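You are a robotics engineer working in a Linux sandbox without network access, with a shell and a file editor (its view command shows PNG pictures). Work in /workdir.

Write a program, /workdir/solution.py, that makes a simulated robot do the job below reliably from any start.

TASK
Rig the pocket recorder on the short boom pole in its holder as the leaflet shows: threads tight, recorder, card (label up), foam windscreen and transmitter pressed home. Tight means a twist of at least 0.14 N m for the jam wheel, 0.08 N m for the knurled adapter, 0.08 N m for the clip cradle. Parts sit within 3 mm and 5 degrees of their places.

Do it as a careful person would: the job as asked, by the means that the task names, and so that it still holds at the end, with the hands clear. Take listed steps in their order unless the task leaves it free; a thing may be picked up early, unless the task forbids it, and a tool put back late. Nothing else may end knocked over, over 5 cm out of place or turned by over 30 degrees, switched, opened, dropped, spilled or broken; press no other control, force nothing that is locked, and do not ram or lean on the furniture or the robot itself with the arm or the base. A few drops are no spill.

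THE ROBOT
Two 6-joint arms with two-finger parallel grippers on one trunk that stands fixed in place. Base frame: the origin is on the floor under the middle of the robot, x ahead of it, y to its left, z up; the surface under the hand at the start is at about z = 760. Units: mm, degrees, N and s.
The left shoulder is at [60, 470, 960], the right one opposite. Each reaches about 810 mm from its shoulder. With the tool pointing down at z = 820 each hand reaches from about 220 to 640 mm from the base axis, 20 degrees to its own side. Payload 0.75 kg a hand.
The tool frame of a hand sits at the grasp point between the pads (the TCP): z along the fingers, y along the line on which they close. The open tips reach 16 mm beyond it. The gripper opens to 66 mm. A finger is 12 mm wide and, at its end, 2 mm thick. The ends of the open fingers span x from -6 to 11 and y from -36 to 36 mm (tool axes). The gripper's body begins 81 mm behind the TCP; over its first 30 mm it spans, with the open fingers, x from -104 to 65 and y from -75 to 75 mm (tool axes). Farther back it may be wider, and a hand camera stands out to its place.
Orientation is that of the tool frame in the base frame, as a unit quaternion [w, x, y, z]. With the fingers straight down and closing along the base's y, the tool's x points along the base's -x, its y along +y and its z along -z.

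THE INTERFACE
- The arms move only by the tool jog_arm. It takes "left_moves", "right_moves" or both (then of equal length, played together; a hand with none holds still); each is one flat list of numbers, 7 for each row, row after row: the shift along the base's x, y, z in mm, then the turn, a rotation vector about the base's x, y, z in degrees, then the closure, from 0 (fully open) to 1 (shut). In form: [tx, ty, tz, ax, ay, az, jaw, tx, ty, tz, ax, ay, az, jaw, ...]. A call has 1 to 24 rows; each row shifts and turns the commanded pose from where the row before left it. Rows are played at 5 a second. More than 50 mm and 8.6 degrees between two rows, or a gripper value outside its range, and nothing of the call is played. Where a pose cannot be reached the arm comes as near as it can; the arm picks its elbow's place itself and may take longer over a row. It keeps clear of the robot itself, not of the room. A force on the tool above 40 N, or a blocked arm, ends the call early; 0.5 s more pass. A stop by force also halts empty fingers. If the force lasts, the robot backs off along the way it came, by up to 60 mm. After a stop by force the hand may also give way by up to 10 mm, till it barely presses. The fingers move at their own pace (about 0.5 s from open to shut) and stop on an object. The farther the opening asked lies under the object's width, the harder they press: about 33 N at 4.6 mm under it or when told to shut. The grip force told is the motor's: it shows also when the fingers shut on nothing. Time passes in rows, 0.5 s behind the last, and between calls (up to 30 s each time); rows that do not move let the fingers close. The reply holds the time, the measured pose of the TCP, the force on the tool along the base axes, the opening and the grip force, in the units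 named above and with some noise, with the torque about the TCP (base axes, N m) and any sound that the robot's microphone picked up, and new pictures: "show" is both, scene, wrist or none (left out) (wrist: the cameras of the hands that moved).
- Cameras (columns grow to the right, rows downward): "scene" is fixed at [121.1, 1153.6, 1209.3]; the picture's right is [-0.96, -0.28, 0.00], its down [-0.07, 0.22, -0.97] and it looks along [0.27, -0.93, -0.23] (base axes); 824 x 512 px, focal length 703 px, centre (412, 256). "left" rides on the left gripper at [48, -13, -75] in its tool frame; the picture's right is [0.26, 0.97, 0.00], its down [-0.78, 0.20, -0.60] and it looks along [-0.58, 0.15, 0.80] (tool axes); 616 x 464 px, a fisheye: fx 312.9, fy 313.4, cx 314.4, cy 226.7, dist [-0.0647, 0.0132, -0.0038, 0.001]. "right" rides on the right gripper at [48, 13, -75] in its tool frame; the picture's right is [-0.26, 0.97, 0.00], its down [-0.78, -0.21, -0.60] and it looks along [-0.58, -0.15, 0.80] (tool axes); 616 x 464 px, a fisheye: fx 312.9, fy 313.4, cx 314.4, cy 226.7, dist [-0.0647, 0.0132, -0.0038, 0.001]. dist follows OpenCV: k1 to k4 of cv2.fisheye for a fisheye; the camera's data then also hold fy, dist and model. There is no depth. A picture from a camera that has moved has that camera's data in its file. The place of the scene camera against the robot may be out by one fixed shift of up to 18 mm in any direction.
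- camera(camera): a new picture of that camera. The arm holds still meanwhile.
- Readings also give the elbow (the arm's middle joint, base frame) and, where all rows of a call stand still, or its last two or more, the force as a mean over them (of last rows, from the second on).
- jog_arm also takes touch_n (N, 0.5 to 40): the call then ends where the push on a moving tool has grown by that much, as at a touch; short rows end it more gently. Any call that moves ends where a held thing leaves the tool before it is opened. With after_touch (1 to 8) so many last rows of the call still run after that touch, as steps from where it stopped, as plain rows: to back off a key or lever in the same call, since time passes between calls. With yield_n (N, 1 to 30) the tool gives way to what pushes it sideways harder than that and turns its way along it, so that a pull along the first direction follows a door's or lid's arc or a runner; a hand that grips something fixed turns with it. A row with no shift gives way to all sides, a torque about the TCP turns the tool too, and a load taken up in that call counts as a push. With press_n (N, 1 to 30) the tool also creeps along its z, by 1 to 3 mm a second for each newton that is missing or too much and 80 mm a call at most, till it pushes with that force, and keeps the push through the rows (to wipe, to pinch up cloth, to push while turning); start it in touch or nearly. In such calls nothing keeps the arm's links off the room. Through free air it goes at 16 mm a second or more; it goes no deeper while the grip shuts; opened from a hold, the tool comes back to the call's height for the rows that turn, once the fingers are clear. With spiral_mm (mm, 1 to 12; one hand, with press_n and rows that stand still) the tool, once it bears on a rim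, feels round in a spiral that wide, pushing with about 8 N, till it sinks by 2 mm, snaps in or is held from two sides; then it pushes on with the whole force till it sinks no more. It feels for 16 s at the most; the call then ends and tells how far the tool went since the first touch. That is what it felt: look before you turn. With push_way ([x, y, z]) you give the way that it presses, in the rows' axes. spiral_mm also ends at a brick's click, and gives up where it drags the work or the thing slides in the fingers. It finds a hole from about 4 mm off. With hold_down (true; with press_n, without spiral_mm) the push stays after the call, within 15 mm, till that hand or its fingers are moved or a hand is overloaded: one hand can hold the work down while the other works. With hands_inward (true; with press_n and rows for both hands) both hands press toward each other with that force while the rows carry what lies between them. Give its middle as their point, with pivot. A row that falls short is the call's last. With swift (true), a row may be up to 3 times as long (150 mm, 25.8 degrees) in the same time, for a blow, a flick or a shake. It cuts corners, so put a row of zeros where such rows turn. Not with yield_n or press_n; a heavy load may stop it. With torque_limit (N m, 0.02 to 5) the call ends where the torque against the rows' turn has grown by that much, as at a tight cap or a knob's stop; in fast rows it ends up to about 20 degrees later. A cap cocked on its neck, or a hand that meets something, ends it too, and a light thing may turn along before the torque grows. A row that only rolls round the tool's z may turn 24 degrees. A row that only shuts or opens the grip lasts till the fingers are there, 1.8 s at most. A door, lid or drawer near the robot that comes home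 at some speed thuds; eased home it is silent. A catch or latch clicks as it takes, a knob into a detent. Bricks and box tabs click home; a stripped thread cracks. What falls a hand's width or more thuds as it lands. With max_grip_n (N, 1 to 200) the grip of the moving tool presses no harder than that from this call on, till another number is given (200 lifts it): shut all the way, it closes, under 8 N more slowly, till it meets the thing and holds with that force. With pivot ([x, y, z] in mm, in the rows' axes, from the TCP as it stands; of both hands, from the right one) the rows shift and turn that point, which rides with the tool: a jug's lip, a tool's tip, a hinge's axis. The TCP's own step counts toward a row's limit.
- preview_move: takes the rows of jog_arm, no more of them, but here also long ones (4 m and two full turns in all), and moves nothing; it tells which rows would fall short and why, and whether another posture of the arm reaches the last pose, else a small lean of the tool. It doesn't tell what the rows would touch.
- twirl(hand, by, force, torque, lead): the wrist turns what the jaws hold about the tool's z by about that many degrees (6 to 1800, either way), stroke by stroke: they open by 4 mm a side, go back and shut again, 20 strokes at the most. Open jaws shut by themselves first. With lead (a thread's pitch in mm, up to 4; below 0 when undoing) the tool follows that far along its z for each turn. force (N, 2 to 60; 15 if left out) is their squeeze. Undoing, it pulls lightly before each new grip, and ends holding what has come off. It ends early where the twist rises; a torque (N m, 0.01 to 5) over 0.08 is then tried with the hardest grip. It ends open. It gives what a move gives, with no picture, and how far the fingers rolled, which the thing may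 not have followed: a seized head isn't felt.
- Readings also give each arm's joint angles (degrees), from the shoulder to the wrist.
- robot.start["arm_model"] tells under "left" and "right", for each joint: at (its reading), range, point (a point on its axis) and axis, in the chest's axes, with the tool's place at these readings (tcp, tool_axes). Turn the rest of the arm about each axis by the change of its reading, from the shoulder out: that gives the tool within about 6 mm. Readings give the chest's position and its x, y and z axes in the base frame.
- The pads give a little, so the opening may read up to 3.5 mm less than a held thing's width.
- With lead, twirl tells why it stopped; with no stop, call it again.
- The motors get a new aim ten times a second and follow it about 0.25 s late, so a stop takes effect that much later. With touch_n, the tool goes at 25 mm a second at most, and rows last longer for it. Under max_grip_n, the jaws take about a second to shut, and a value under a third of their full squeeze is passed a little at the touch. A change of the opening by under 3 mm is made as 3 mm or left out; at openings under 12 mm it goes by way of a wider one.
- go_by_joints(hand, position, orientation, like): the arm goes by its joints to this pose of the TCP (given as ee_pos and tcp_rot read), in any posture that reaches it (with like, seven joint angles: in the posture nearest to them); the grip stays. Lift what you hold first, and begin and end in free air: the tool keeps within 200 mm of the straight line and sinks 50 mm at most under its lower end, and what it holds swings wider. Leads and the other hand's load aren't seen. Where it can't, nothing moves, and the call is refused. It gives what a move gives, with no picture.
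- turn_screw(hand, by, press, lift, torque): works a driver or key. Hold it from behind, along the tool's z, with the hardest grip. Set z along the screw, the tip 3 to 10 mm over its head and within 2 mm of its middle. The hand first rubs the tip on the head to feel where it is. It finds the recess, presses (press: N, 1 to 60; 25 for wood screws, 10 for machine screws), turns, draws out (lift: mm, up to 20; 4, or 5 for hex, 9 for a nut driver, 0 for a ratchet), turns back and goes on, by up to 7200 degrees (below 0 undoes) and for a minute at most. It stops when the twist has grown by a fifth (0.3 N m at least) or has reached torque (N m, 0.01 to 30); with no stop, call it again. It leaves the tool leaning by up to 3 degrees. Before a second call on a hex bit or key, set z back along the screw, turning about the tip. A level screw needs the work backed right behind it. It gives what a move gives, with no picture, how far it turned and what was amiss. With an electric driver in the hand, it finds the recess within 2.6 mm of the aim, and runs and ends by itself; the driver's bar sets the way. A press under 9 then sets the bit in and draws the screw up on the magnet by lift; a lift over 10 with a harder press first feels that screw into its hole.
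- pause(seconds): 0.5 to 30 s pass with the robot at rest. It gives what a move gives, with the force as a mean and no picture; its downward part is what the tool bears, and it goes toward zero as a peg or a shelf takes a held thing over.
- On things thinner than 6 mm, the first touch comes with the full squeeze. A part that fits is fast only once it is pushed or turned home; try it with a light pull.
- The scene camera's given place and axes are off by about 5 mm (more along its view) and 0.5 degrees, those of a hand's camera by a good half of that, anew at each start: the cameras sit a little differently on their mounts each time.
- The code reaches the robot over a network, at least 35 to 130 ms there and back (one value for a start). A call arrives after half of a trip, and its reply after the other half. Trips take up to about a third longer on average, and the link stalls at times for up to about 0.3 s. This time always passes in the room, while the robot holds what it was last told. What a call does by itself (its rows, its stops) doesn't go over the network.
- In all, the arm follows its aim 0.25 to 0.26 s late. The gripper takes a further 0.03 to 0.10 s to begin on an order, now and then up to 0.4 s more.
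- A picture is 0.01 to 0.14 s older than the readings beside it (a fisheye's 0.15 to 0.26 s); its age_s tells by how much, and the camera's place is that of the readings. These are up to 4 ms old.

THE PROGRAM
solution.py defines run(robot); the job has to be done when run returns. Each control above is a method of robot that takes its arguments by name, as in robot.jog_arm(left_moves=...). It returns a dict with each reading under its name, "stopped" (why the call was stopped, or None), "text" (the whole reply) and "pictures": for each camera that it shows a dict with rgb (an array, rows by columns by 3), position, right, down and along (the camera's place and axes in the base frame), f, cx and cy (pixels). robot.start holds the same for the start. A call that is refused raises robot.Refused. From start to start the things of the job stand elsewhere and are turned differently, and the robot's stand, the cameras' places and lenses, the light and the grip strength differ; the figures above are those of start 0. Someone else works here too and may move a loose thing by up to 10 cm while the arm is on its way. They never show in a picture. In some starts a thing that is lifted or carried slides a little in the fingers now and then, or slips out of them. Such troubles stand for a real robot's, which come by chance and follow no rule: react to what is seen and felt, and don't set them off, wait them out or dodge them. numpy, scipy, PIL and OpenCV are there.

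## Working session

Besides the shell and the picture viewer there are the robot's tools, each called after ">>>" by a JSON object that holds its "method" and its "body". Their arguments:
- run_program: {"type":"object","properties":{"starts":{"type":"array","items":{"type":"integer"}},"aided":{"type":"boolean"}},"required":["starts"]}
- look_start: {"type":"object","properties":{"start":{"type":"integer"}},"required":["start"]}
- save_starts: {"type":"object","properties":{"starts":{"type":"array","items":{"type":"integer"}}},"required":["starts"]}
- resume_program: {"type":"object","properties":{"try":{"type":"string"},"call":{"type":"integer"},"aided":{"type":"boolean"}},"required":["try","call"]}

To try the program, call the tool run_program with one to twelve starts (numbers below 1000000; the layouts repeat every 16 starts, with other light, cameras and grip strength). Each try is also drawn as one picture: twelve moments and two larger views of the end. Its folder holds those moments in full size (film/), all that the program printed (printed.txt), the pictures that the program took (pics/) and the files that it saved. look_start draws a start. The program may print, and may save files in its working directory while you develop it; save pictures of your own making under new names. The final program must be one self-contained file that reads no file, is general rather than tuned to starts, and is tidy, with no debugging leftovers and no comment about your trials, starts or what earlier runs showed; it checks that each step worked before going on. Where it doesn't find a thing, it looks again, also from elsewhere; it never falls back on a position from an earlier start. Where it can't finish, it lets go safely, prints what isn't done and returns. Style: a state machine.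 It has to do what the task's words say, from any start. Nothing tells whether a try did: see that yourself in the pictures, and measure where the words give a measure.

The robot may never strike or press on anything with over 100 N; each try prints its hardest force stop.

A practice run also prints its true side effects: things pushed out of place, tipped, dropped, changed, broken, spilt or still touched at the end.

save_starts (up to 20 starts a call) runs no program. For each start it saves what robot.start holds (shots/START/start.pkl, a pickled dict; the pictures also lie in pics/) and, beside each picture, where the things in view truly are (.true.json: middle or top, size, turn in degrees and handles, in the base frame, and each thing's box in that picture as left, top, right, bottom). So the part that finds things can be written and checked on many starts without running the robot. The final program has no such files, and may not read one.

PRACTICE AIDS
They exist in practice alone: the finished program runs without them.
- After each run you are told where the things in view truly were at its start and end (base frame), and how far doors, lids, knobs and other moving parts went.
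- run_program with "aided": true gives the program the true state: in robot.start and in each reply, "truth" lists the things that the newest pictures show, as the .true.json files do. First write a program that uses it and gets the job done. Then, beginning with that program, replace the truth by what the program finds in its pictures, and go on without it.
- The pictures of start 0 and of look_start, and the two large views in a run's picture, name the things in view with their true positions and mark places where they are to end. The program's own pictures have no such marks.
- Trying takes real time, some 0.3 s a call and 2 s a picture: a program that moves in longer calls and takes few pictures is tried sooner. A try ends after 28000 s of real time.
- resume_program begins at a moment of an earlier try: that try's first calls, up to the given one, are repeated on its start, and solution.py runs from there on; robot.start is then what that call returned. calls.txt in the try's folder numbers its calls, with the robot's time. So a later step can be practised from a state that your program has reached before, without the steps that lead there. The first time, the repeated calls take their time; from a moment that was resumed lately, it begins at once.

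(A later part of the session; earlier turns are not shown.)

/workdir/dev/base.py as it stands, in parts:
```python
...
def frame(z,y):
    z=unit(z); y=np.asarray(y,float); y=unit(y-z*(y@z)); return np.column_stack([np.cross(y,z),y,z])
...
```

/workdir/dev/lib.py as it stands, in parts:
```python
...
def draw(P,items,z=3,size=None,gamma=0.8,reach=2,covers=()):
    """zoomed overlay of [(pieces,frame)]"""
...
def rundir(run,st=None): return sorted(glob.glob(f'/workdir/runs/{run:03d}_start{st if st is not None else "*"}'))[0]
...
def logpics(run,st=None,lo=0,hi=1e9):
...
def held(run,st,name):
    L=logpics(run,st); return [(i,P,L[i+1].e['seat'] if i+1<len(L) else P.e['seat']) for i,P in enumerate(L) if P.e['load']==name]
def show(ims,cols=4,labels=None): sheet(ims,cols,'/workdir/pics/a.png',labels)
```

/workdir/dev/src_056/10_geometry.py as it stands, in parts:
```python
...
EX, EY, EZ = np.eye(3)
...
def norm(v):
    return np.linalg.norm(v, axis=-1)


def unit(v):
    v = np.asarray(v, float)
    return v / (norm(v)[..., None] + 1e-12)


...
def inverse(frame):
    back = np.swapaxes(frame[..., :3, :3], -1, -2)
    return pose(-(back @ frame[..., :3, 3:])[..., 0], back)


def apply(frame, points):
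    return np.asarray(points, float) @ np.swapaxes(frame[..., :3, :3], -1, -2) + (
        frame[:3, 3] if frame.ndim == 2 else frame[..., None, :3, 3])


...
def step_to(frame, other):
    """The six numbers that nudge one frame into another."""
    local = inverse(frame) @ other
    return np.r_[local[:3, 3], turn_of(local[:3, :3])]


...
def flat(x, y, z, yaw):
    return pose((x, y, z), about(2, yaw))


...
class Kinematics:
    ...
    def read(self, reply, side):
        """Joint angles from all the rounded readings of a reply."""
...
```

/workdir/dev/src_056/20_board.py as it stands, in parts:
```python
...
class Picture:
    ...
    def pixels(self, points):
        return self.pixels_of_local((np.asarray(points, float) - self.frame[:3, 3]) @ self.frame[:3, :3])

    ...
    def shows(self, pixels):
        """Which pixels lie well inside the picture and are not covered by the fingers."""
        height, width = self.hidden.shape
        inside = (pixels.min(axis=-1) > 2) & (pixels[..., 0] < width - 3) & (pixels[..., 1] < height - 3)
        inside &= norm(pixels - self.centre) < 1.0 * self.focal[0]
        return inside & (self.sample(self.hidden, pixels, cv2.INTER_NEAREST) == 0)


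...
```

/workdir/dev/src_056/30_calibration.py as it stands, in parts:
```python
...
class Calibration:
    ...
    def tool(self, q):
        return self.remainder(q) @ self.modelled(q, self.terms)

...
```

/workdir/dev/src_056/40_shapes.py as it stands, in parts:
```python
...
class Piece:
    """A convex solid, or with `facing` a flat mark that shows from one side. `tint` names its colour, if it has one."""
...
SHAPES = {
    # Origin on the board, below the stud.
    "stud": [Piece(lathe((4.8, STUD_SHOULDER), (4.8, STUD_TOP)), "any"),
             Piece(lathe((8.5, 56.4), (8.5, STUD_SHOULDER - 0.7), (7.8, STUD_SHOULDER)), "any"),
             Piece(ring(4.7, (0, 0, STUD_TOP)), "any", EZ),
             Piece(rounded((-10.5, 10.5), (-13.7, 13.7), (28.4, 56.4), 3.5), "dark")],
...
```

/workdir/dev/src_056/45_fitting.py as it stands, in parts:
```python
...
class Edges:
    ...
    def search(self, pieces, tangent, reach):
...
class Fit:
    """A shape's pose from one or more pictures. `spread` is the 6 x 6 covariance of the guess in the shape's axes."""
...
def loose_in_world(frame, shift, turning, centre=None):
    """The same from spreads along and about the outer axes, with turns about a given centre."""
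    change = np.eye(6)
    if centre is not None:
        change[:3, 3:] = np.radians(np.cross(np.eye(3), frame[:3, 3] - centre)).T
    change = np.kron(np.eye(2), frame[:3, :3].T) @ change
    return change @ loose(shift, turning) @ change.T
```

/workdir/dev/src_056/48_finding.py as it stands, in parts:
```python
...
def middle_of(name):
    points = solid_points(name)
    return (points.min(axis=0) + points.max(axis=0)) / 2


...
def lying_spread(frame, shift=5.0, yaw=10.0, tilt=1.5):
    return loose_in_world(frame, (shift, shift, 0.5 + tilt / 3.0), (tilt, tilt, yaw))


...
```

```bash
cd /workdir/dev; cat > t7.py <<'E'
from lib import *
L=logpics(57,103,330,490)
ims=[];lab=[]
F=flat(-119.6,131.9,0.2,0)
for P in L:
    px=P.pixels(F[:3,3][None])
    d=norm(P.frame[:3,3]-F[:3,3])
    if d<260 and P.shows(px)[0]:
        f=Fit([P],SHAPES['adapter'],F,lying_spread(F,3,6),(14,10,7,5,3,2,2))
        ims.append(draw(P,[(SHAPES['adapter'],f.frame)],size=300)); lab.append('%d q%.2f d%.0f'%(P.e['call'],f.quality,d))
print(len(ims)); show(ims[:20],5,lab[:20])
E
python t7.py; sed -n 1,80p ../src/40_shapes.py
```

```text
24
# ----------------------------------------------------------------------------------------------------------------------
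# Shapes of the parts, as convex pieces and flat marks
# ----------------------------------------------------------------------------------------------------------------------
def corners(x, y, z):
    return np.array([(a, b, c) for a in x for b in y for c in z], float)


def rounded(x, y, z, radius):
    """Points on a box with rounded edges."""
    ways = unit(corners((0, 1, 2.4), (0, 1, 2.4), (0, 1, 2.4))[1:])
    low, high = np.array([x, y, z], float).T
    signs = corners((-1, 1), (-1, 1), (-1, 1))
    centres = (low + high) / 2 + signs * ((high - low) / 2 - radius)
    return np.unique((centres[:, None] + radius * signs[:, None] * ways).reshape(-1, 3).round(3), axis=0)


def ring(radius, centre, axis=2, count=32):
    angle = np.linspace(0, 2 * np.pi, count, endpoint=False)
    circle = np.stack([np.cos(angle), np.sin(angle), 0 * angle], axis=1)
    return radius * np.roll(circle, (axis + 1) % 3, axis=1) + centre


def lathe(*profile):
    """Points of a body of revolution about z, from (radius, height) pairs."""
    return np.vstack([ring(radius, (0, 0, height)) for radius, height in profile])


class Piece:
    """A convex solid, or with `facing` a flat mark that shows from one side. `tint` names its colour, if it has one."""

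    def __init__(self, points, tint, facing=None):
        self.points, self.tint, self.facing = np.asarray(points, float), tint, facing
        self.centre = self.points.mean(axis=0)
        if facing is None:
            hull = ConvexHull(self.points)
            self.points = self.points[hull.vertices]
            self.planes = np.unique(hull.equations.round(4), axis=0)

    def outline(self, eye):
        """The corners of the outline as seen from a point, counter-clockwise."""
        view = unit(self.centre - eye)
        if self.facing is not None and view @ self.facing > -0.2:
            return self.points[:0]
        side = unit(np.cross(view, EX if abs(view[0]) < 0.8 else EY))
        local = (self.points - eye) @ np.column_stack([side, np.cross(view, side), view])
        spots = local[:, :2] / np.maximum(local[:, 2:], 1.0)
        return self.points[cv2.convexHull((1000 * spots).astype(np.float32), returnPoints=False)[:, 0]]

    def covers(self, eye, points, margin):
        """Which points lie within or behind this solid, grown by a margin."""
        start = self.planes[:, :3] @ eye + self.planes[:, 3] - margin
        rate = (points - eye) @ self.planes[:, :3].T
        with np.errstate(divide="ignore", invalid="ignore"):
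            crossing = -start / rate
        enter = np.where(rate < 0, crossing, 0.0).max(axis=1)
        leave = np.where(rate > 0, crossing, 1.0).min(axis=1)
        return enter < np.minimum(leave, 1.0)


def moved(pieces, frame):
    return [Piece(apply(frame, piece.points), piece.tint, None if piece.facing is None else frame[:3, :3] @ piece.facing)
            for piece in pieces]


def mirrored(points):
    points = np.array(points, float)
    return np.vstack([points, points * (-1, 1, 1)])


def slab(outline, low, high):
    return np.array([(x, y, z) for x, y in outline for z in (low, high)], float)


WHEEL_HEIGHT, ADAPTER_BODY, ADAPTER_HEIGHT = 9.2, 16.8, 23.6
STUD_SHOULDER, STUD_TOP = 85.7, 101.2
CRADLE_FLOOR = 19.5
SLOT = np.array([26.0, 23.4, 16.1])
JACK = np.array([0.0, -55.1, 18.2])
MOUTH = np.array([20.3, 11.2, 0.0])
CLIPPED_CORNER = np.array([10.7, 0.0, 1.3])
```

View /workdir/pics/a.png

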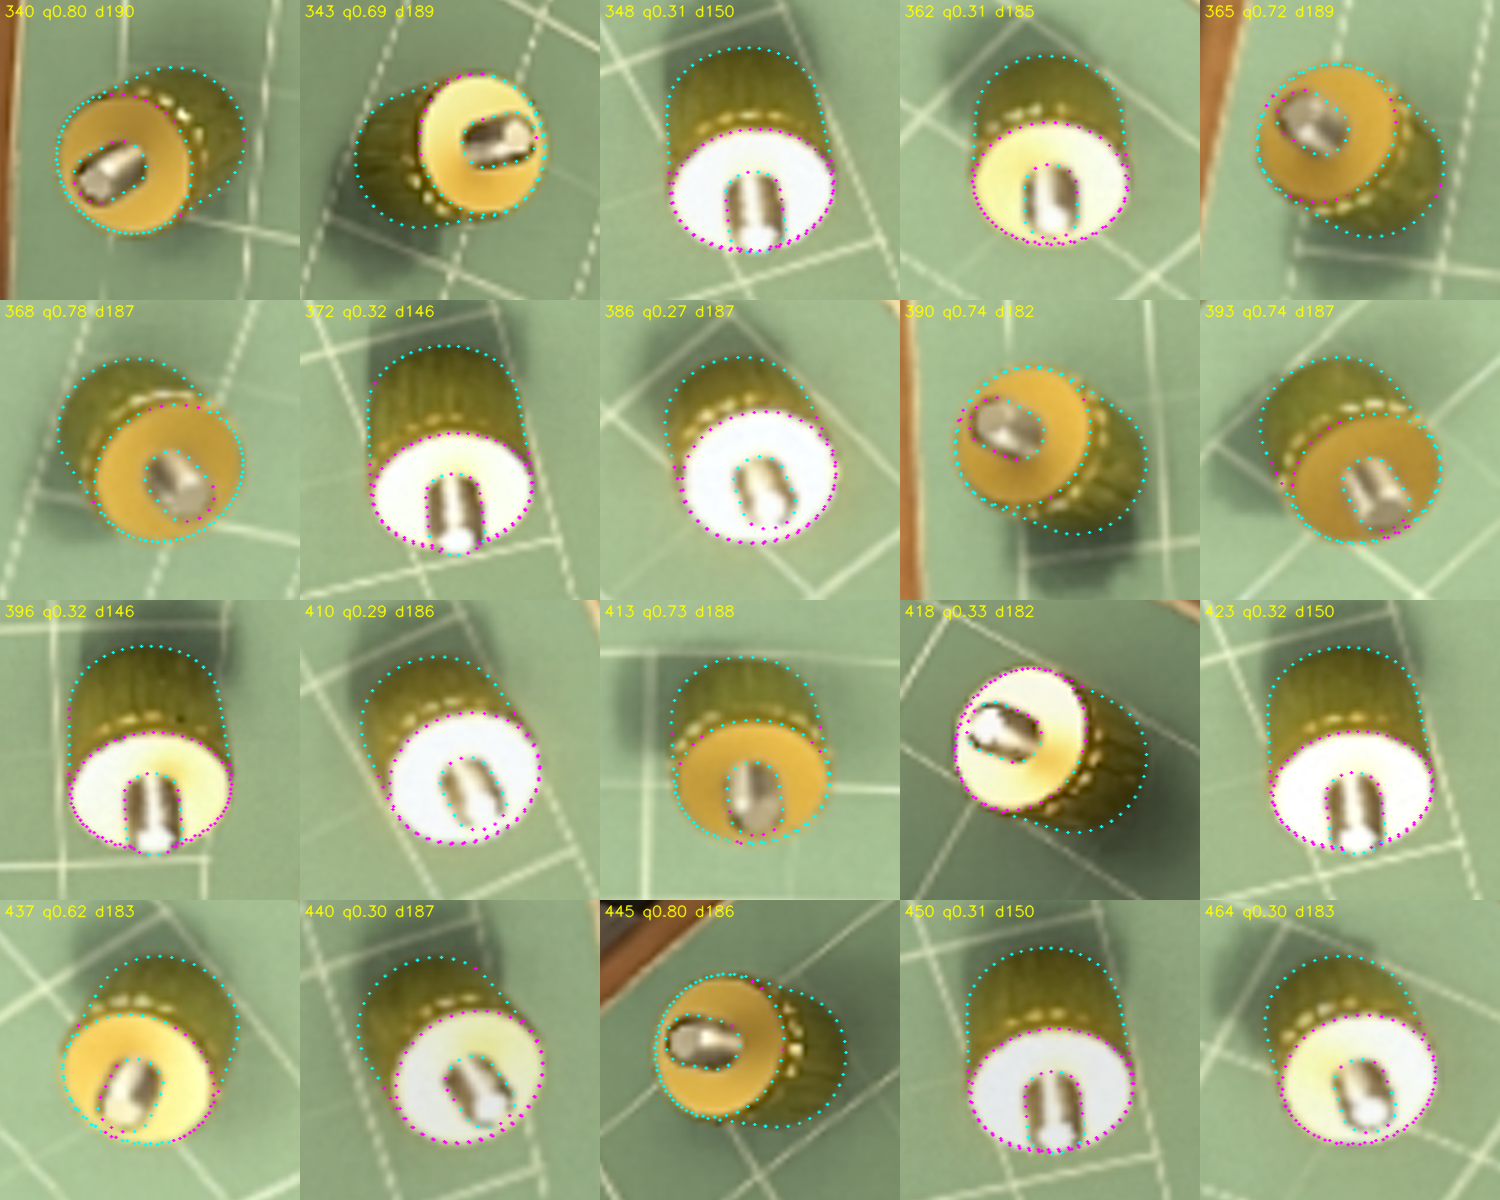

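```bash
cd /workdir/dev; sed -n 80,146p ../src/40_shapes.py; grep -n "glaring\|\"yellow\"\|\"brass\"" ../src/*.py
```

```text
CLIPPED_CORNER = np.array([10.7, 0.0, 1.3])

SHAPES = {
    # Origin on the board, below the stud.
    "stud": [Piece(lathe((4.8, STUD_SHOULDER), (4.8, STUD_TOP)), "any"),
             Piece(lathe((8.5, 56.4), (8.5, STUD_SHOULDER - 0.7), (7.8, STUD_SHOULDER)), "any"),
             Piece(ring(4.7, (0, 0, STUD_TOP)), "any", EZ),
             Piece(rounded((-10.5, 10.5), (-13.7, 13.7), (28.4, 56.4), 3.5), "dark")],
    "holder": [Piece(corners((-54.5, 54.5), (-54, 310), (0, 8)), "dark"),
               Piece(np.vstack([ring(16, (0, y, 42.5), axis=1) for y in (225, 375)]), "dark"),
               Piece(np.vstack([ring(12, (0, y, 42.5), axis=1) for y in (-13, 225)]), "dark"),
               Piece(lathe((8.5, 8), (8.5, STUD_TOP)), "any")],
    # Origin in the middle of the lower face.
    "wheel": [Piece(lathe((22.9, 0), (23.95, 1), (23.95, WHEEL_HEIGHT - 1), (22.9, WHEEL_HEIGHT)), "red"),
              Piece(ring(4.9, (0, 0, WHEEL_HEIGHT)), "any", EZ), Piece(ring(4.9, (0, 0, 0)), "any", -EZ)],
    # Origin in the mouth of the bore, z toward the screw.
    "adapter": [Piece(lathe((8.5, 0), (9.1, 0.6), (9.1, ADAPTER_BODY - 0.6), (8.5, ADAPTER_BODY)), "brass"),
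                Piece(lathe((3.0, ADAPTER_BODY), (3.0, ADAPTER_HEIGHT)), "steel"),
                Piece(ring(4.8, (0, 0, 0)), "dark", -EZ), Piece(ring(8.9, (0, 0, ADAPTER_BODY)), "brass", EZ)],
    # Origin in the mouth of the threaded boss, y toward the nose.
    "cradle": [Piece(mirrored(slab([(29.2, -49.6), (29.2, -16), (16.5, 42), (15.2, 44.3), (12.3, 45.5)],
                                   CRADLE_FLOOR - 3.5, CRADLE_FLOOR)), "dark"),
               Piece(corners((27.2, 29.2), (-49.6, -16), (CRADLE_FLOOR - 3.5, 38.5)), "dark"),
               Piece(corners((-27.2, -29.2), (-49.6, -16), (CRADLE_FLOOR - 3.5, 38.5)), "dark"),
               Piece(corners((-29.2, 29.2), (-49.6, -47.4), (CRADLE_FLOOR - 3.5, CRADLE_FLOOR + 4)), "dark"),
               Piece(lathe((10, 0), (10, CRADLE_FLOOR - 3)), "dark")],
    # Origin in the middle of the underside, y toward the microphones.
    "recorder": [Piece(rounded((-26, 26), (-55.1, 55.1), (0, 30.2), 3.9), "pale"),
                 Piece(corners((-19.5, 19.5), (55, 59.5), (4, 26)), "dark"),
                 Piece(corners((-19, 19), (59.5, 80), (5, 25)), None),
                 Piece(corners((-20.9, 20.9), (13.6, 41.3), (30.4,)), "dark", EZ),
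                 Piece(corners((-18.3, 18.3), (16.2, 38.8), (30.5,)), "bright", EZ),
                 Piece(ring(6.5, (0, -3.75, 30.5)), "red", EZ),
                 Piece(SLOT + corners((0.1,), (-13.5, 13.5), (-2.3, 2.3)), "dark", EX),
                 Piece(ring(2.2, JACK - 0.1 * EY, axis=1), "dark", -EY)]
    + [Piece(ring(4.1, (x, -21.85, 30.5)), "dark", EZ) for x in (-14.05, 0, 14.05)],
    # Origin in the middle of the leading edge, which goes in along -z; the label faces +y.
    "card": [Piece([(x, y, z) for x, z in ((-12, 0), (8, 0), (12, 4), (12, 32), (-12, 32)) for y in (-1.05, 1.05)],
                   "yellow")],
    # Origin in the middle of the mouth, which goes on along -z.
    "foam": [Piece(rounded((-29.1, 29.1), (-21.2, 21.2), (0, 48), 11.9), "pale"),
             Piece(MOUTH * corners((-1, 1), (-1, 1), (0,)), "dark", -EZ)],
    # Origin at the tip of the plug, which goes in along -z.
    "transmitter": [Piece(rounded((-10, 10), (-8.1, 8.1), (13.8, 53.9), 2.3), "blue"),
                    Piece(lathe((0.8, 0), (1.6, 1.5), (1.6, 13.8)), "steel")],
}
WIDTHS = {"wheel": 47.0, "adapter": 18.0, "cradle": 58.4, "recorder": 52.0, "card": 2.1, "foam": 58.0,
          "transmitter": 20.0}
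FINGER = [np.array([(-0.8, 0, 14.8), (8.8, 0, 14.8), (-0.8, 1.8, 14.8), (8.8, 1.8, 14.8), (-27.2, 7.5, -57.6),
                    (21, 5, -37), (19.2, 25, -37), (-27.2, 26, -57.6)]),
          np.vstack([ring(8.3, (19.6, y, -49.8), axis=1, count=12) for y in (5.7, 26.5)]),
          corners((-27, 24), (6, 30), (-56, -81))]


def held_pieces(name, squash, sight):
    """Seen from the hand, foam is squashed, flat faces glare and the adapter's far rim gives no edge end-on."""
    if name in ("card", "transmitter"):
        return [Piece(SHAPES[name][0].points, "glaring " + SHAPES[name][0].tint)] + SHAPES[name][1:]
    if name == "foam":
        return moved(SHAPES[name], np.diag(np.r_[1.0 - squash, 1.0]))
    if name == "adapter" and abs(sight[2]) > 0.75:
        return [Piece(SHAPES[name][0].points, None)] + SHAPES[name][1:]
    return SHAPES[name]


def finger_pieces(gap):
    return [Piece((points + (0, gap / 2, 0)) * (1, side, 1), "dark") for points in FINGER for side in (-1, 1)]
../src/40_shapes.py:96:    "adapter": [Piece(lathe((8.5, 0), (9.1, 0.6), (9.1, ADAPTER_BODY - 0.6), (8.5, ADAPTER_BODY)), "brass"),
../src/40_shapes.py:98:                Piece(ring(4.8, (0, 0, 0)), "dark", -EZ), Piece(ring(8.9, (0, 0, ADAPTER_BODY)), "brass", EZ)],
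../src/40_shapes.py:118:                   "yellow")],
../src/40_shapes.py:137:        return [Piece(SHAPES[name][0].points, "glaring " + SHAPES[name][0].tint)] + SHAPES[name][1:]
../src/45_fitting.py:14:    if tint == "brass":
../src/45_fitting.py:16:    if tint in ("yellow", "glaring yellow"):
../src/45_fitting.py:18:        return np.maximum(tint_share(colour, "brass"), glare * (0.5 if tint == "yellow" else 1.0))
../src/45_fitting.py:19:    if tint == "glaring blue":
```

```bash
cd /workdir/dev; cat > q.py <<'E'
import glob,re,collections,numpy as np
Q=collections.defaultdict(list)
for f in sorted(glob.glob('/workdir/runs/05[0-7]_*/*')):
    if not f.endswith('.txt') or 'calls' in f: continue
    for l in open(f,errors='ignore'):
        m=re.match(r'(refit|inspect) (\w+) \[.*?\] ([\d.]+) ([\d.]+)',l)
        if m: Q[m[1],m[2]].append((float(m[3]),float(m[4]),f.split('/')[3]))
for k in sorted(Q):
    a=np.array([x[0] for x in Q[k]]); print(k,len(a),np.percentile(a,[1,3,10,50]).round(2),[(x[0],x[1],x[2]) for x in sorted(Q[k])[:14]] if k[0]=='refit' else '')
E
python q.py; ls /workdir/runs/057_start103
```

```text
('inspect', 'adapter') 721 [0.38 0.41 0.47 0.61] 
('inspect', 'card') 346 [0.57 0.59 0.65 0.87] 
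('inspect', 'cradle') 760 [0.64 0.67 0.71 0.77] 
('inspect', 'foam') 424 [0.51 0.59 0.67 0.83] 
('inspect', 'recorder') 391 [0.57 0.6  0.65 0.74] 
('inspect', 'transmitter') 412 [0.59 0.62 0.66 0.74] 
('inspect', 'wheel') 471 [0.58 0.64 0.69 0.76] 
('refit', 'adapter') 164 [0.2  0.32 0.62 0.7 ] [(0.01, 1.0, '052_start49'), (0.02, 1.0, '053_start60'), (0.3, 1.0, '057_start103'), (0.31, 1.0, '057_start103'), (0.31, 1.0, '057_start103'), (0.32, 1.0, '057_start103'), (0.33, 1.0, '057_start103'), (0.36, 1.0, '053_start65'), (0.37, 1.0, '051_start46'), (0.42, 1.0, '052_start56'), (0.52, 1.0, '057_start108'), (0.56, 0.78, '057_start108'), (0.56, 1.0, '056_start92'), (0.56, 1.0, '057_start110')]
('refit', 'card') 95 [0.09 0.16 0.57 0.67] [(0.0, 0.0, '054_start72'), (0.1, 0.62, '054_start72'), (0.12, 0.64, '054_start72'), (0.17, 0.68, '054_start72'), (0.23, 0.43, '054_start72'), (0.36, 1.0, '057_start110'), (0.47, 1.0, '053_start67'), (0.53, 1.0, '053_start64'), (0.56, 1.0, '054_start69'), (0.57, 1.0, '056_start92'), (0.58, 1.0, '053_start49'), (0.59, 1.0, '055_start79'), (0.59, 1.0, '056_start92'), (0.59, 1.0, '056_start98')]
('refit', 'cradle') 142 [0.66 0.68 0.72 0.83] [(0.61, 0.92, '056_start95'), (0.65, 0.92, '053_start63'), (0.67, 1.0, '056_start96'), (0.68, 1.0, '052_start51'), (0.68, 1.0, '053_start67'), (0.69, 0.85, '053_start59'), (0.69, 0.85, '053_start60'), (0.7, 0.92, '056_start95'), (0.7, 1.0, '057_start99'), (0.72, 0.85, '055_start84'), (0.72, 0.87, '057_start107'), (0.72, 0.91, '054_start68'), (0.72, 0.94, '051_start4'), (0.72, 0.95, '051_start11')]
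('refit', 'foam') 149 [0.2  0.42 0.49 0.6 ] [(0.12, 1.0, '052_start52'), (0.14, 1.0, '052_start50'), (0.26, 0.64, '052_start52'), (0.27, 0.84, '055_start86'), (0.42, 0.8, '052_start48'), (0.43, 0.79, '054_start68'), (0.46, 0.77, '054_start74'), (0.46, 0.86, '052_start49'), (0.48, 0.81, '054_start71'), (0.48, 0.84, '056_start98'), (0.48, 0.85, '056_start90'), (0.49, 0.68, '052_start50'), (0.49, 0.79, '055_start83'), (0.49, 0.8, '056_start97')]
('refit', 'recorder') 95 [0.26 0.61 0.71 0.83] [(0.05, 1.0, '057_start108'), (0.27, 1.0, '056_start88'), (0.59, 0.98, '056_start88'), (0.62, 0.94, '056_start88'), (0.66, 0.98, '056_start94'), (0.66, 1.0, '053_start62'), (0.67, 1.0, '057_start108'), (0.68, 1.0, '054_start71'), (0.69, 0.96, '052_start55'), (0.71, 0.97, '056_start87'), (0.71, 1.0, '053_start60'), (0.72, 1.0, '056_start88'), (0.75, 1.0, '057_start106'), (0.76, 1.0, '056_start92')]
('refit', 'transmitter') 159 [0.01 0.27 0.57 0.75] [(0.0, 0.0, '052_start52'), (0.01, 0.93, '052_start52'), (0.01, 1.0, '055_start72'), (0.01, 1.0, '056_start95'), (0.02, 1.0, '055_start86'), (0.36, 0.64, '055_start86'), (0.37, 0.86, '057_start101'), (0.42, 0.63, '054_start70'), (0.46, 0.64, '055_start76'), (0.46, 0.69, '057_start108'), (0.5, 0.61, '053_start67'), (0.51, 0.67, '053_start60'), (0.51, 1.0, '057_start100'), (0.55, 0.16, '052_start52')]
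('refit', 'wheel') 80 [0.04 0.71 0.81 0.87] [(0.04, 1.0, '053_start52'), (0.04, 1.0, '055_start77'), (0.71, 1.0, '053_start67'), (0.72, 1.0, '057_start103'), (0.76, 1.0, '056_start87'), (0.77, 1.0, '054_start71'), (0.78, 1.0, '057_start102'), (0.8, 1.0, '053_start50'), (0.81, 1.0, '057_start103'), (0.82, 1.0, '050_start42'), (0.82, 1.0, '052_start55'), (0.82, 1.0, '052_start56'), (0.82, 1.0, '055_start79'), (0.82, 1.0, '056_start88')]
calls.txt
film
film.png
log.pkl
notes.txt
pics
printed.txt
reads.pkl
solution.py
state_0.pkl
state_152.pkl
state_275.pkl
state_353.pkl
state_377.pkl
state_39.pkl
state_401.pkl
state_428.pkl
state_455.pkl
state_77.pkl
```

```bash
cd /workdir/runs; grep -h -o "^refit.*" 0[45]*/notes.txt -H | awk '{ for(i=1;i<=NF;i++) if($i ~ /\]$/){q=$(i+1); break}; if (q<0.44) print }' | cut -c1-170 | sed 's/  */ /g' | tail -50
```

```text
041_start12/notes.txt:refit recorder [ 0.6 -4. -0.1 -0.7 -0.5 0.4] 0.42 1.0 TRUTH [0.7 7.7 0. ] tilt 179/0
041_start12/notes.txt:refit recorder [ 1. -1.9 0.7 1.9 0.9 0.9] 0.12 0.95 TRUTH [ 0.1 122.8 133. ] tilt 2/180
042_start3/notes.txt:refit adapter [ 0.5 0.2 0.6 0.1 -4.8 1. ] 0.41 1.0 TRUTH [-1.1 0.8 0.7] tilt 102/132
044_start0/notes.txt:refit card [ 0.3 -0.7 0.2 -0.7 -2. -6.3] 0.29 0.87 TRUTH [ 3.8 -8.9 14. ] tilt 22/90
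045_start19/notes.txt:refit transmitter [ 1.5 -0.4 0.5 0.7 0.9 -0.1] 0.4 0.57 TRUTH [-0.2 -0.7 2.3] tilt 90/91
045_start21/notes.txt:refit adapter [ 0.1 -0.2 0. 0.4 0.1 -1.3] 0.41 1.0 TRUTH [-0. 0.9 0.2] tilt 0/0
045_start21/notes.txt:refit card [ 1.8 -0.3 0. -0.4 -0.2 1.3] 0.39 1.0 TRUTH [-0.3 -0.1 1.2] tilt 0/0
045_start22/notes.txt:refit foam [-0.2 -0.8 -0.2 0.6 -0.2 -0.3] 0.26 0.81 TRUTH [-5.3 0.9 0.1] tilt 90/90
048_start29/notes.txt:refit adapter [-1.9 0.8 -0. -0.1 -0.1 0.1] 0.15 0.8 TRUTH [ 1.4 -0. 0.2] tilt 0/0
049_start42/notes.txt:refit adapter [-0. 0.3 -1.2 -0.2 -0.1 0. ] 0.02 1.0 TRUTH [-29.5 87.6 0.3] tilt 90/90
049_start45/notes.txt:refit transmitter [-0.3 -0.2 -0.5 0.3 2.1 0.1] 0.36 0.91 TRUTH [ 0.6 -0.1 4. ] tilt 89/92
049_start46/notes.txt:refit adapter [-0. 0. 0.1 -0.1 0.5 1.5] 0.43 1.0 TRUTH [ 0.3 -2. -0. ] tilt 0/0
049_start46/notes.txt:refit transmitter [ 1.4 -0. -0.1 0. 0.5 0. ] 0.02 1.0 TRUTH [-26.5 -47.2 0.3] tilt 89/90
049_start47/notes.txt:refit transmitter [ 0.1 -0.1 -0. 0.4 0.5 -0.2] 0.41 0.64 TRUTH [ 0.8 -0.4 2.4] tilt 89/92
051_start46/notes.txt:refit adapter [-0.1 0. 0.1 -0.6 -0.1 1.4] 0.37 1.0 TRUTH [ 0.3 -1.2 0.2] tilt 0/0
052_start48/notes.txt:refit foam [-0.9 -1.7 0.1 0.5 -0.7 -0.1] 0.42 0.8 TRUTH [-0.3 0.8 -0.7] tilt 90/90
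052_start49/notes.txt:refit adapter [ 0.5 -0.2 0.9 0.2 0.8 -0. ] 0.01 1.0 TRUTH [ 1.6 89.5 -0.3] tilt 90/90
052_start50/notes.txt:refit foam [ 1.4 1. -3.3 -0.8 -0.2 0.1] 0.14 1.0 TRUTH [ 40.3 -19.1 127.2] tilt 89/180
052_start52/notes.txt:refit foam [ 1.5 0.5 0. -0.4 -1.3 0.5] 0.12 1.0 TRUTH [ 53. 18.6 128.4] tilt 89/90
052_start52/notes.txt:refit foam [ 0.2 -0.5 0.3 0.7 0.2 -0.2] 0.26 0.64 TRUTH [-4.8 -4.1 0.4] tilt 89/90
052_start52/notes.txt:refit transmitter [ 0. 0. 0. 0. -0. -0.] 0.0 0.0 TRUTH [ 43.5 23. 144.9] tilt 89/90
052_start52/notes.txt:refit transmitter [ 0.2 -0. 0.6 0. 0.2 0. ] 0.01 0.93 TRUTH [ 41.8 22.1 144.6] tilt 89/90
052_start56/notes.txt:refit adapter [ 0.1 0. 0. 0.1 0. -1.4] 0.42 1.0 TRUTH [-0.7 1.7 0.1] tilt 0/0
053_start52/notes.txt:refit wheel [ 0.4 -3.6 0.1 0.2 0. 0.1] 0.04 1.0 TRUTH [ 3.2 76.8 0.2] tilt 0/0
053_start60/notes.txt:refit adapter [-0.2 -0. 0.7 0. -0.3 0. ] 0.02 1.0 TRUTH [ -2.1 -84.6 0.1] tilt 90/90
053_start65/notes.txt:refit adapter [ 0.2 -0. 0.1 -0.2 -0.1 -0.1] 0.36 1.0 TRUTH [-0.6 1.1 -0.1] tilt 0/0
054_start68/notes.txt:refit foam [-0.6 -0.9 -0. 0.5 -0.1 0. ] 0.43 0.79 TRUTH [-1.5 0.8 0. ] tilt 90/90
054_start70/notes.txt:refit transmitter [ 1.3 -0.2 -0.2 0.5 1. -0.1] 0.42 0.63 TRUTH [-0.5 -0.3 1.4] tilt 90/92
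054_start72/notes.txt:refit card [-1.4 1.6 0.8 -0.7 1.5 -0.1] 0.17 0.68 TRUTH [-17.6 0.4 -0.4] tilt 93/90
054_start72/notes.txt:refit card [-0.4 -0.9 5.8 -0. -2.3 -0.2] 0.0 0.0 TRUTH [-1.8 3.7 -0.8] tilt 96/90
054_start72/notes.txt:refit card [ 0.5 2.9 -2.1 -1.2 -2. -3.2] 0.23 0.43 TRUTH [-15.3 -8.2 7.7] tilt 138/90
054_start72/notes.txt:refit card [-1.7 0.3 0.6 0.2 -0.8 0.9] 0.1 0.62 TRUTH [-171.8 320.7 -145.1] tilt 39/90
054_start72/notes.txt:refit card [ 0.4 0.5 -0.6 -0.3 -0.2 -0.2] 0.12 0.64 TRUTH [-145.9 -244.6 -143.5] tilt 48/90
055_start72/notes.txt:refit transmitter [-0.2 0.1 -0.5 -0. 0. -0. ] 0.01 1.0 TRUTH [-26. 64.6 0.3] tilt 90/90
055_start77/notes.txt:refit wheel [-0.8 -0.4 -0.1 0. 0. -0.1] 0.04 1.0 TRUTH [10.8 90.3 -0.2] tilt 1/0
055_start86/notes.txt:refit transmitter [ 1. 0. -0.1 -0. 0.4 0. ] 0.02 1.0 TRUTH [-93.4 -25.8 0.3] tilt 89/90
055_start86/notes.txt:refit foam [-0.9 -0.7 0.2 0.3 -0.8 -0.7] 0.27 0.84 TRUTH [-6.3 1. -0. ] tilt 89/90
055_start86/notes.txt:refit transmitter [ 1.9 -0.4 0.3 0.4 1.1 -0.1] 0.36 0.64 TRUTH [-1.6 0.1 1.6] tilt 90/92
056_start88/notes.txt:refit recorder [-0.5 -1.5 0.2 -0.2 -0.4 0.4] 0.27 1.0 TRUTH [-1.7 10.2 0.3] tilt 89/90
056_start95/notes.txt:refit transmitter [ 0. 0. -0. 0. -0.2 -0. ] 0.01 1.0 TRUTH [-53.5 -63.6 0.4] tilt 89/90
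057_start101/notes.txt:refit transmitter [ 0.8 -0.4 0. 0.5 -0.7 0.5] 0.37 0.86 TRUTH [-0.1 0.3 3.2] tilt 90/94
057_start103/notes.txt:refit adapter [-0.1 0. -0.1 -0.5 -0. -1.4] 0.3 1.0 TRUTH [-0.7 0.8 -0. ] tilt 0/0
057_start103/notes.txt:refit adapter [-0.1 -0.1 0.1 -0.2 -0.2 -0.9] 0.32 1.0 TRUTH [-0.7 0.7 0.1] tilt 0/0
057_start103/notes.txt:refit adapter [ 0. 0.1 -0. 0.4 -0.5 1.2] 0.31 1.0 TRUTH [-0.8 0.8 -0.2] tilt 0/0
057_start103/notes.txt:refit adapter [-0.1 0.1 0. -0.1 -0.3 -0.7] 0.33 1.0 TRUTH [-0.7 0.7 -0.1] tilt 0/0
057_start103/notes.txt:refit adapter [-0.1 0. -0.1 0.4 0.3 -1.2] 0.31 1.0 TRUTH [-0.7 0.8 -0. ] tilt 0/0
057_start108/notes.txt:refit recorder [-0.6 4.9 0.5 0.1 -0.1 2.4] 0.05 1.0 TRUTH [-52.3 -14.9 0.4] tilt 0/0
057_start110/notes.txt:refit card [ 1.1 -0.4 -0. -1.2 0.1 2.9] 0.36 1.0 TRUTH [-0.5 -0.1 0.2] tilt 1/0
```

```bash
cd /workdir/dev; grep -n "def main_colour" -A22 ../src/48_finding.py; grep -n "refit" ../src/*.py; sed -n 1,60p rec.py
```

```text
159:def main_colour(name):
160-    tint = SHAPES[name][0].tint
161-    if tint == "pale":
162-        return lambda colour: np.maximum(tint_share(colour, tint) - 0.3, 0.0) / 0.7
163-    if tint == "dark":
164-        return lambda colour: tint_share(colour, tint) * ~(is_green(colour) | is_wood(colour))
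165-    return lambda colour: tint_share(colour, tint)
166-
167-
168-def blackness(colour):
169-    return 1.0 - step_up(colour.max(axis=-1), 62.0, 100.0)
170-
171-
172-def best_views(pictures, point, count):
173-    """The pictures that show a point largest."""
174-    shown = [picture for picture in pictures if picture.shows(picture.pixels([point]))[0]]
175-    return sorted(shown, key=lambda picture: norm(picture.frame[:3, 3] - point))[:count]
176-
177-
178-def lying_spread(frame, shift=5.0, yaw=10.0, tilt=1.5):
179-    return loose_in_world(frame, (shift, shift, 0.5 + tilt / 3.0), (tilt, tilt, yaw))
180-
181-
../src/30_calibration.py:68:        self.refit()
../src/30_calibration.py:77:        self.refit()
../src/30_calibration.py:90:    def refit(self):
../src/60_bench.py:196:    def refit(self, name, pictures, shift=3.0, yaw=6.0):
../src/60_bench.py:200:        note('refit', name, step_to(guess, fit.frame), round(fit.quality, 2), round(fit.seen, 2), off_truth(self, name, fit.frame))
../src/60_bench.py:245:                if spot[2] > STUD_SHOULDER and self.refit(name, pictures):
../src/70_handling.py:267:        if not self.refit(name, [hand.look()]):
../src/85_pressing.py:160:        self.refit(name, [hand.look()], 1.5, 2.0)
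import pickle, time, traceback
LOG = []
_out = open('notes.txt', 'w')
np.set_printoptions(linewidth=200, suppress=True, precision=1)


def tilt_of(frame):
    return math.degrees(math.acos(np.clip(frame[2, 2], -1.0, 1.0)))


def note(*a):
    print(*a, file=_out, flush=True)


_look = Hand.look


def _logged_look(self, cells=0):
    guess = self.tool @ self.calibration.mount
    p = _look(self, cells)
    LOG.append(dict(side=self.side, rgb=p.rgb, lens=dict(f=p.focal[0], fy=p.focal[1], cx=p.centre[0], cy=p.centre[1], dist=p.dist),
                    frame=p.frame, tool=p.tool, located=p.located, gap=self.gap, gain=self.gain, q=self.q, load=self.load, seat=self.seat,
                    call=CALLS[0], time=self.robot.last.get('time', 0), truth=self.robot.last.get('truth')))
    note('look', len(LOG) - 1, 'call', CALLS[0], self.side, p.located, small_steps(guess, p.frame))
    return p


Hand.look = _logged_look
CALLS = [0]


class Counted:
    def __init__(self, robot):
        self.robot, self.start, self.Refused, self.last = robot, robot.start, robot.Refused, robot.start

    def __getattr__(self, name):
        def call(**k):
            CALLS[0] += 1
            r = getattr(self.robot, name)(**k)
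            self.__dict__['last'] = r
            t = [l for l in r['text'].split('\n') if not (l.startswith(('time', 'left_', 'right_', 'chest', 'stops so')) or 'joints allow' in l)]
            if name != 'camera' and (t or r.get('stopped')):
                note('   call', CALLS[0], name, r.get('stopped'), t)
            return r
        return call


def off_truth(B, name, frame):
    """fitted middle minus true centre, fitted and true tilt"""
    for t in LOG[-1].get('truth') or []:
        if t['name'] == NAMES[name]:
            pts = apply(frame, solid_points(name))
            return 'TRUTH %s tilt %d/%d' % (apply(frame, middle_of(name)) + TRUE_BOARD(ROBOT[0]) - t['centre'], tilt_of(frame), t['tilt'])
    return ''


def dump():
    for e in LOG:
        if not isinstance(e['rgb'], bytes):
            e['rgb'] = cv2.imencode('.png', e['rgb'])[1].tobytes()
```

```bash
cd /workdir/dev; cat > t7.py <<'E'
from lib import *
A=SHAPES['adapter']
def variant(body,top): return [Piece(A[0].points,body),A[1],A[2],Piece(A[3].points,top,EZ)]
V={'now':A,'top':variant('brass','glaring yellow'),'both':variant('glaring yellow','glaring yellow'),'half':variant('yellow','glaring yellow')}
L=logpics(57,103,330,490)
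F=flat(-119.6,131.9,0.2,0)
for P in L:
    px=P.pixels(F[:3,3][None]); d=norm(P.frame[:3,3]-F[:3,3])
    if d<260 and P.shows(px)[0] and not P.e['load']:
        print(P.e['call'],*[(k,round(f.quality,2),step_to(F,f.frame)[:3]) for k,v in V.items() for f in [Fit([P],v,F,lying_spread(F,3,6),(14,10,7,5,3,2,2))]])
# held
R={k:[] for k in V}
for st in (99,100,101,102,104,105,106,107,108,109,110):
    for i,P,seat in held(57,st,'adapter'):
        sight=unit(apply(inverse(seat),inverse(P.tool)[:3,:3]@(P.frame[:3,3]-P.tool[:3,3]))-middle_of('adapter'))
        for k,v in V.items():
            if abs(sight[2])>.75: v=[Piece(v[0].points,None)]+v[1:]
            f=Fit([P],v,P.tool@seat,loose_in_world(seat,(1,.5,1),(.6,2.2,.6),np.array([4,0,10.])),(5,3,2,2))
            R[k].append((f.quality,*step_to(P.tool@seat,f.frame)[:5]))
for k in R:
    a=np.array(R[k]); print(k,len(a),np.percentile(a[:,0],[0,3,10,50]),a[:,1:].mean(0),a[:,1:].std(0),np.abs(a[:,1:]).max(0))
E
python t7.py
```

```text
340 ('now', 0.8, array([-0.18, -0.14, -0.07])) ('top', 0.8, array([-0.18, -0.13, -0.06])) ('both', 0.8, array([-0.19, -0.14, -0.07])) ('half', 0.8, array([-0.18, -0.13, -0.06]))
343 ('now', 0.69, array([ 0.16, -0.01, -0.21])) ('top', 0.76, array([ 0.2 , -0.01, -0.3 ])) ('both', 0.81, array([ 0.21, -0.04, -0.26])) ('half', 0.81, array([ 0.2 , -0.05, -0.27]))
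348 ('now', 0.31, array([-0.01, -0.05, -0.07])) ('top', 0.59, array([ 0.03, -0.02, -0.04])) ('both', 0.74, array([ 0.  , -0.08,  0.13])) ('half', 0.74, array([ 0.01, -0.05,  0.07]))
362 ('now', 0.31, array([-0.07, -0.04,  0.07])) ('top', 0.6, array([-0.05,  0.05, -0.13])) ('both', 0.76, array([ 0.04,  0.11, -0.17])) ('half', 0.76, array([ 0.02,  0.09, -0.17]))
365 ('now', 0.72, array([-0.15, -0.19, -0.02])) ('top', 0.72, array([-0.15, -0.19, -0.02])) ('both', 0.72, array([-0.15, -0.19, -0.02])) ('half', 0.72, array([-0.15, -0.19, -0.02]))
368 ('now', 0.78, array([ 0.12, -0.35, -0.49])) ('top', 0.78, array([ 0.12, -0.35, -0.49])) ('both', 0.78, array([ 0.12, -0.35, -0.49])) ('half', 0.78, array([ 0.12, -0.35, -0.49]))
372 ('now', 0.32, array([-0.04, -0.26,  0.13])) ('top', 0.57, array([-0.05, -0.26,  0.15])) ('both', 0.69, array([-0.07, -0.32,  0.31])) ('half', 0.68, array([-0.07, -0.31,  0.26]))
386 ('now', 0.27, array([0.01, 0.05, 0.03])) ('top', 0.6, array([-0.04,  0.08, -0.04])) ('both', 0.8, array([-0.01,  0.13, -0.07])) ('half', 0.8, array([-0.02,  0.1 , -0.03]))
390 ('now', 0.74, array([-0.13, -0.12, -0.05])) ('top', 0.73, array([-0.12, -0.12, -0.03])) ('both', 0.75, array([-0.14, -0.08, -0.1 ])) ('half', 0.73, array([-0.12, -0.12, -0.03]))
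393 ('now', 0.74, array([ 0.2 , -0.21, -0.53])) ('top', 0.74, array([ 0.2 , -0.21, -0.53])) ('both', 0.74, array([ 0.2 , -0.21, -0.53])) ('half', 0.74, array([ 0.2 , -0.21, -0.53]))
396 ('now', 0.32, array([-0.11, -0.16,  0.05])) ('top', 0.56, array([-0.1 , -0.17,  0.08])) ('both', 0.67, array([-0.07, -0.23,  0.22])) ('half', 0.67, array([-0.09, -0.2 ,  0.16]))
410 ('now', 0.29, array([-0.07, -0.04,  0.08])) ('top', 0.59, array([-0.06, -0.04,  0.07])) ('both', 0.77, array([-0.09,  0.02,  0.07])) ('half', 0.77, array([-0.09,  0.01,  0.07]))
413 ('now', 0.73, array([ 0.06, -0.  , -0.33])) ('top', 0.73, array([ 0.04,  0.  , -0.29])) ('both', 0.73, array([ 0.07, -0.01, -0.34])) ('half', 0.73, array([ 0.04,  0.  , -0.29]))
418 ('now', 0.33, array([0.  , 0.02, 0.06])) ('top', 0.61, array([-0.01, -0.04, -0.05])) ('both', 0.8, array([-0.04, -0.11, -0.08])) ('half', 0.8, array([-0.03, -0.08, -0.06]))
423 ('now', 0.32, array([-0.06, -0.14, -0.02])) ('top', 0.59, array([-0.08, -0.28,  0.21])) ('both', 0.71, array([-0.09, -0.29,  0.35])) ('half', 0.72, array([-0.1 , -0.33,  0.34]))
437 ('now', 0.62, array([-0.04,  0.05, -0.08])) ('top', 0.7, array([ 0.07,  0.07, -0.31])) ('both', 0.74, array([ 0.12,  0.05, -0.37])) ('half', 0.75, array([ 0.11,  0.06, -0.38]))
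440 ('now', 0.3, array([ 0.02, -0.02,  0.13])) ('top', 0.59, array([0.01, 0.02, 0.1 ])) ('both', 0.78, array([0.02, 0.05, 0.12])) ('half', 0.78, array([0.02, 0.04, 0.11]))
445 ('now', 0.8, array([-0.16, -0.26, -0.14])) ('top', 0.78, array([-0.15, -0.26, -0.13])) ('both', 0.78, array([-0.15, -0.26, -0.13])) ('half', 0.78, array([-0.15, -0.26, -0.13]))
450 ('now', 0.31, array([-0.1 , -0.01, -0.09])) ('top', 0.57, array([-0.11, -0.05, -0.01])) ('both', 0.71, array([-0.11, -0.09,  0.14])) ('half', 0.71, array([-0.14, -0.07,  0.1 ]))
464 ('now', 0.3, array([-0.08,  0.04,  0.08])) ('top', 0.6, array([-0.06,  0.11, -0.08])) ('both', 0.79, array([-0.03,  0.14, -0.09])) ('half', 0.79, array([-0.07,  0.12, -0.07]))
467 ('now', 0.49, array([-0.08,  0.  , -0.19])) ('top', 0.67, array([-0.13, -0.01, -0.39])) ('both', 0.77, array([-0.17, -0.02, -0.32])) ('half', 0.77, array([-0.17, -0.01, -0.35]))
471 ('now', 0.57, array([-0.05, -0.1 , -0.23])) ('top', 0.72, array([-0.1 , -0.13, -0.35])) ('both', 0.82, array([-0.12, -0.13, -0.31])) ('half', 0.82, array([-0.11, -0.14, -0.32]))
476 ('now', 0.69, array([-0.08, -0.1 ,  0.05])) ('top', 0.72, array([-0.05, -0.08, -0.03])) ('both', 0.73, array([-0.03, -0.09, -0.04])) ('half', 0.73, array([-0.03, -0.09, -0.05]))
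now 84 [0.41 0.45 0.53 0.66] [-0.    0.04  0.02  0.07 -0.  ] [0.05 0.15 0.15 0.36 0.11] [0.24 0.89 0.6  2.19 0.51]
top 84 [0.41 0.46 0.52 0.67] [-0.    0.04  0.03  0.06 -0.  ] [0.05 0.15 0.16 0.34 0.11] [0.24 0.93 0.64 2.07 0.44]
both 84 [0.41 0.46 0.54 0.67] [-0.    0.05  0.04  0.06 -0.  ] [0.06 0.2  0.18 0.35 0.12] [0.25 1.59 1.02 2.07 0.59]
half 84 [0.41 0.46 0.53 0.67] [-0.    0.05  0.03  0.06 -0.  ] [0.05 0.17 0.17 0.35 0.11] [0.24 1.24 0.81 2.07 0.4 ]
```

```bash
cd /workdir/dev; cat > t7.py <<'E'
from lib import *
import re
def case(run,st,name,q):
    lines=open(rundir(run,st)+'/notes.txt').read().split('\n')
    for i,l in enumerate(lines):
        if l.startswith('refit '+name) and re.search(r'\] %s '%q,l):
            j=max(k for k in range(i) if lines[k].startswith('look')); idx=int(lines[j].split()[1])
            L=logpics(run,st); P=L[idx]
            Q=next(p for p in L[idx:] if p.e['load']==name)
            return P,Q
ims=[];lab=[]
for run,st,name,q in ((57,110,'card','0.36'),(57,101,'transmitter','0.37'),(55,86,'transmitter','0.36'),(54,70,'transmitter','0.42'),(52,48,'foam','0.42'),(53,67,'card','0.47')):
    try:
        P,Q=case(run,st,name,q)
    except Exception as e: print(run,st,e); continue
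    ims.append(P.rgb); lab.append('%d %d %s'%(run,st,name))
show(ims,3,lab)
E
python t7.py
```

```text
57 101 
55 86 
54 70 
52 48 
```

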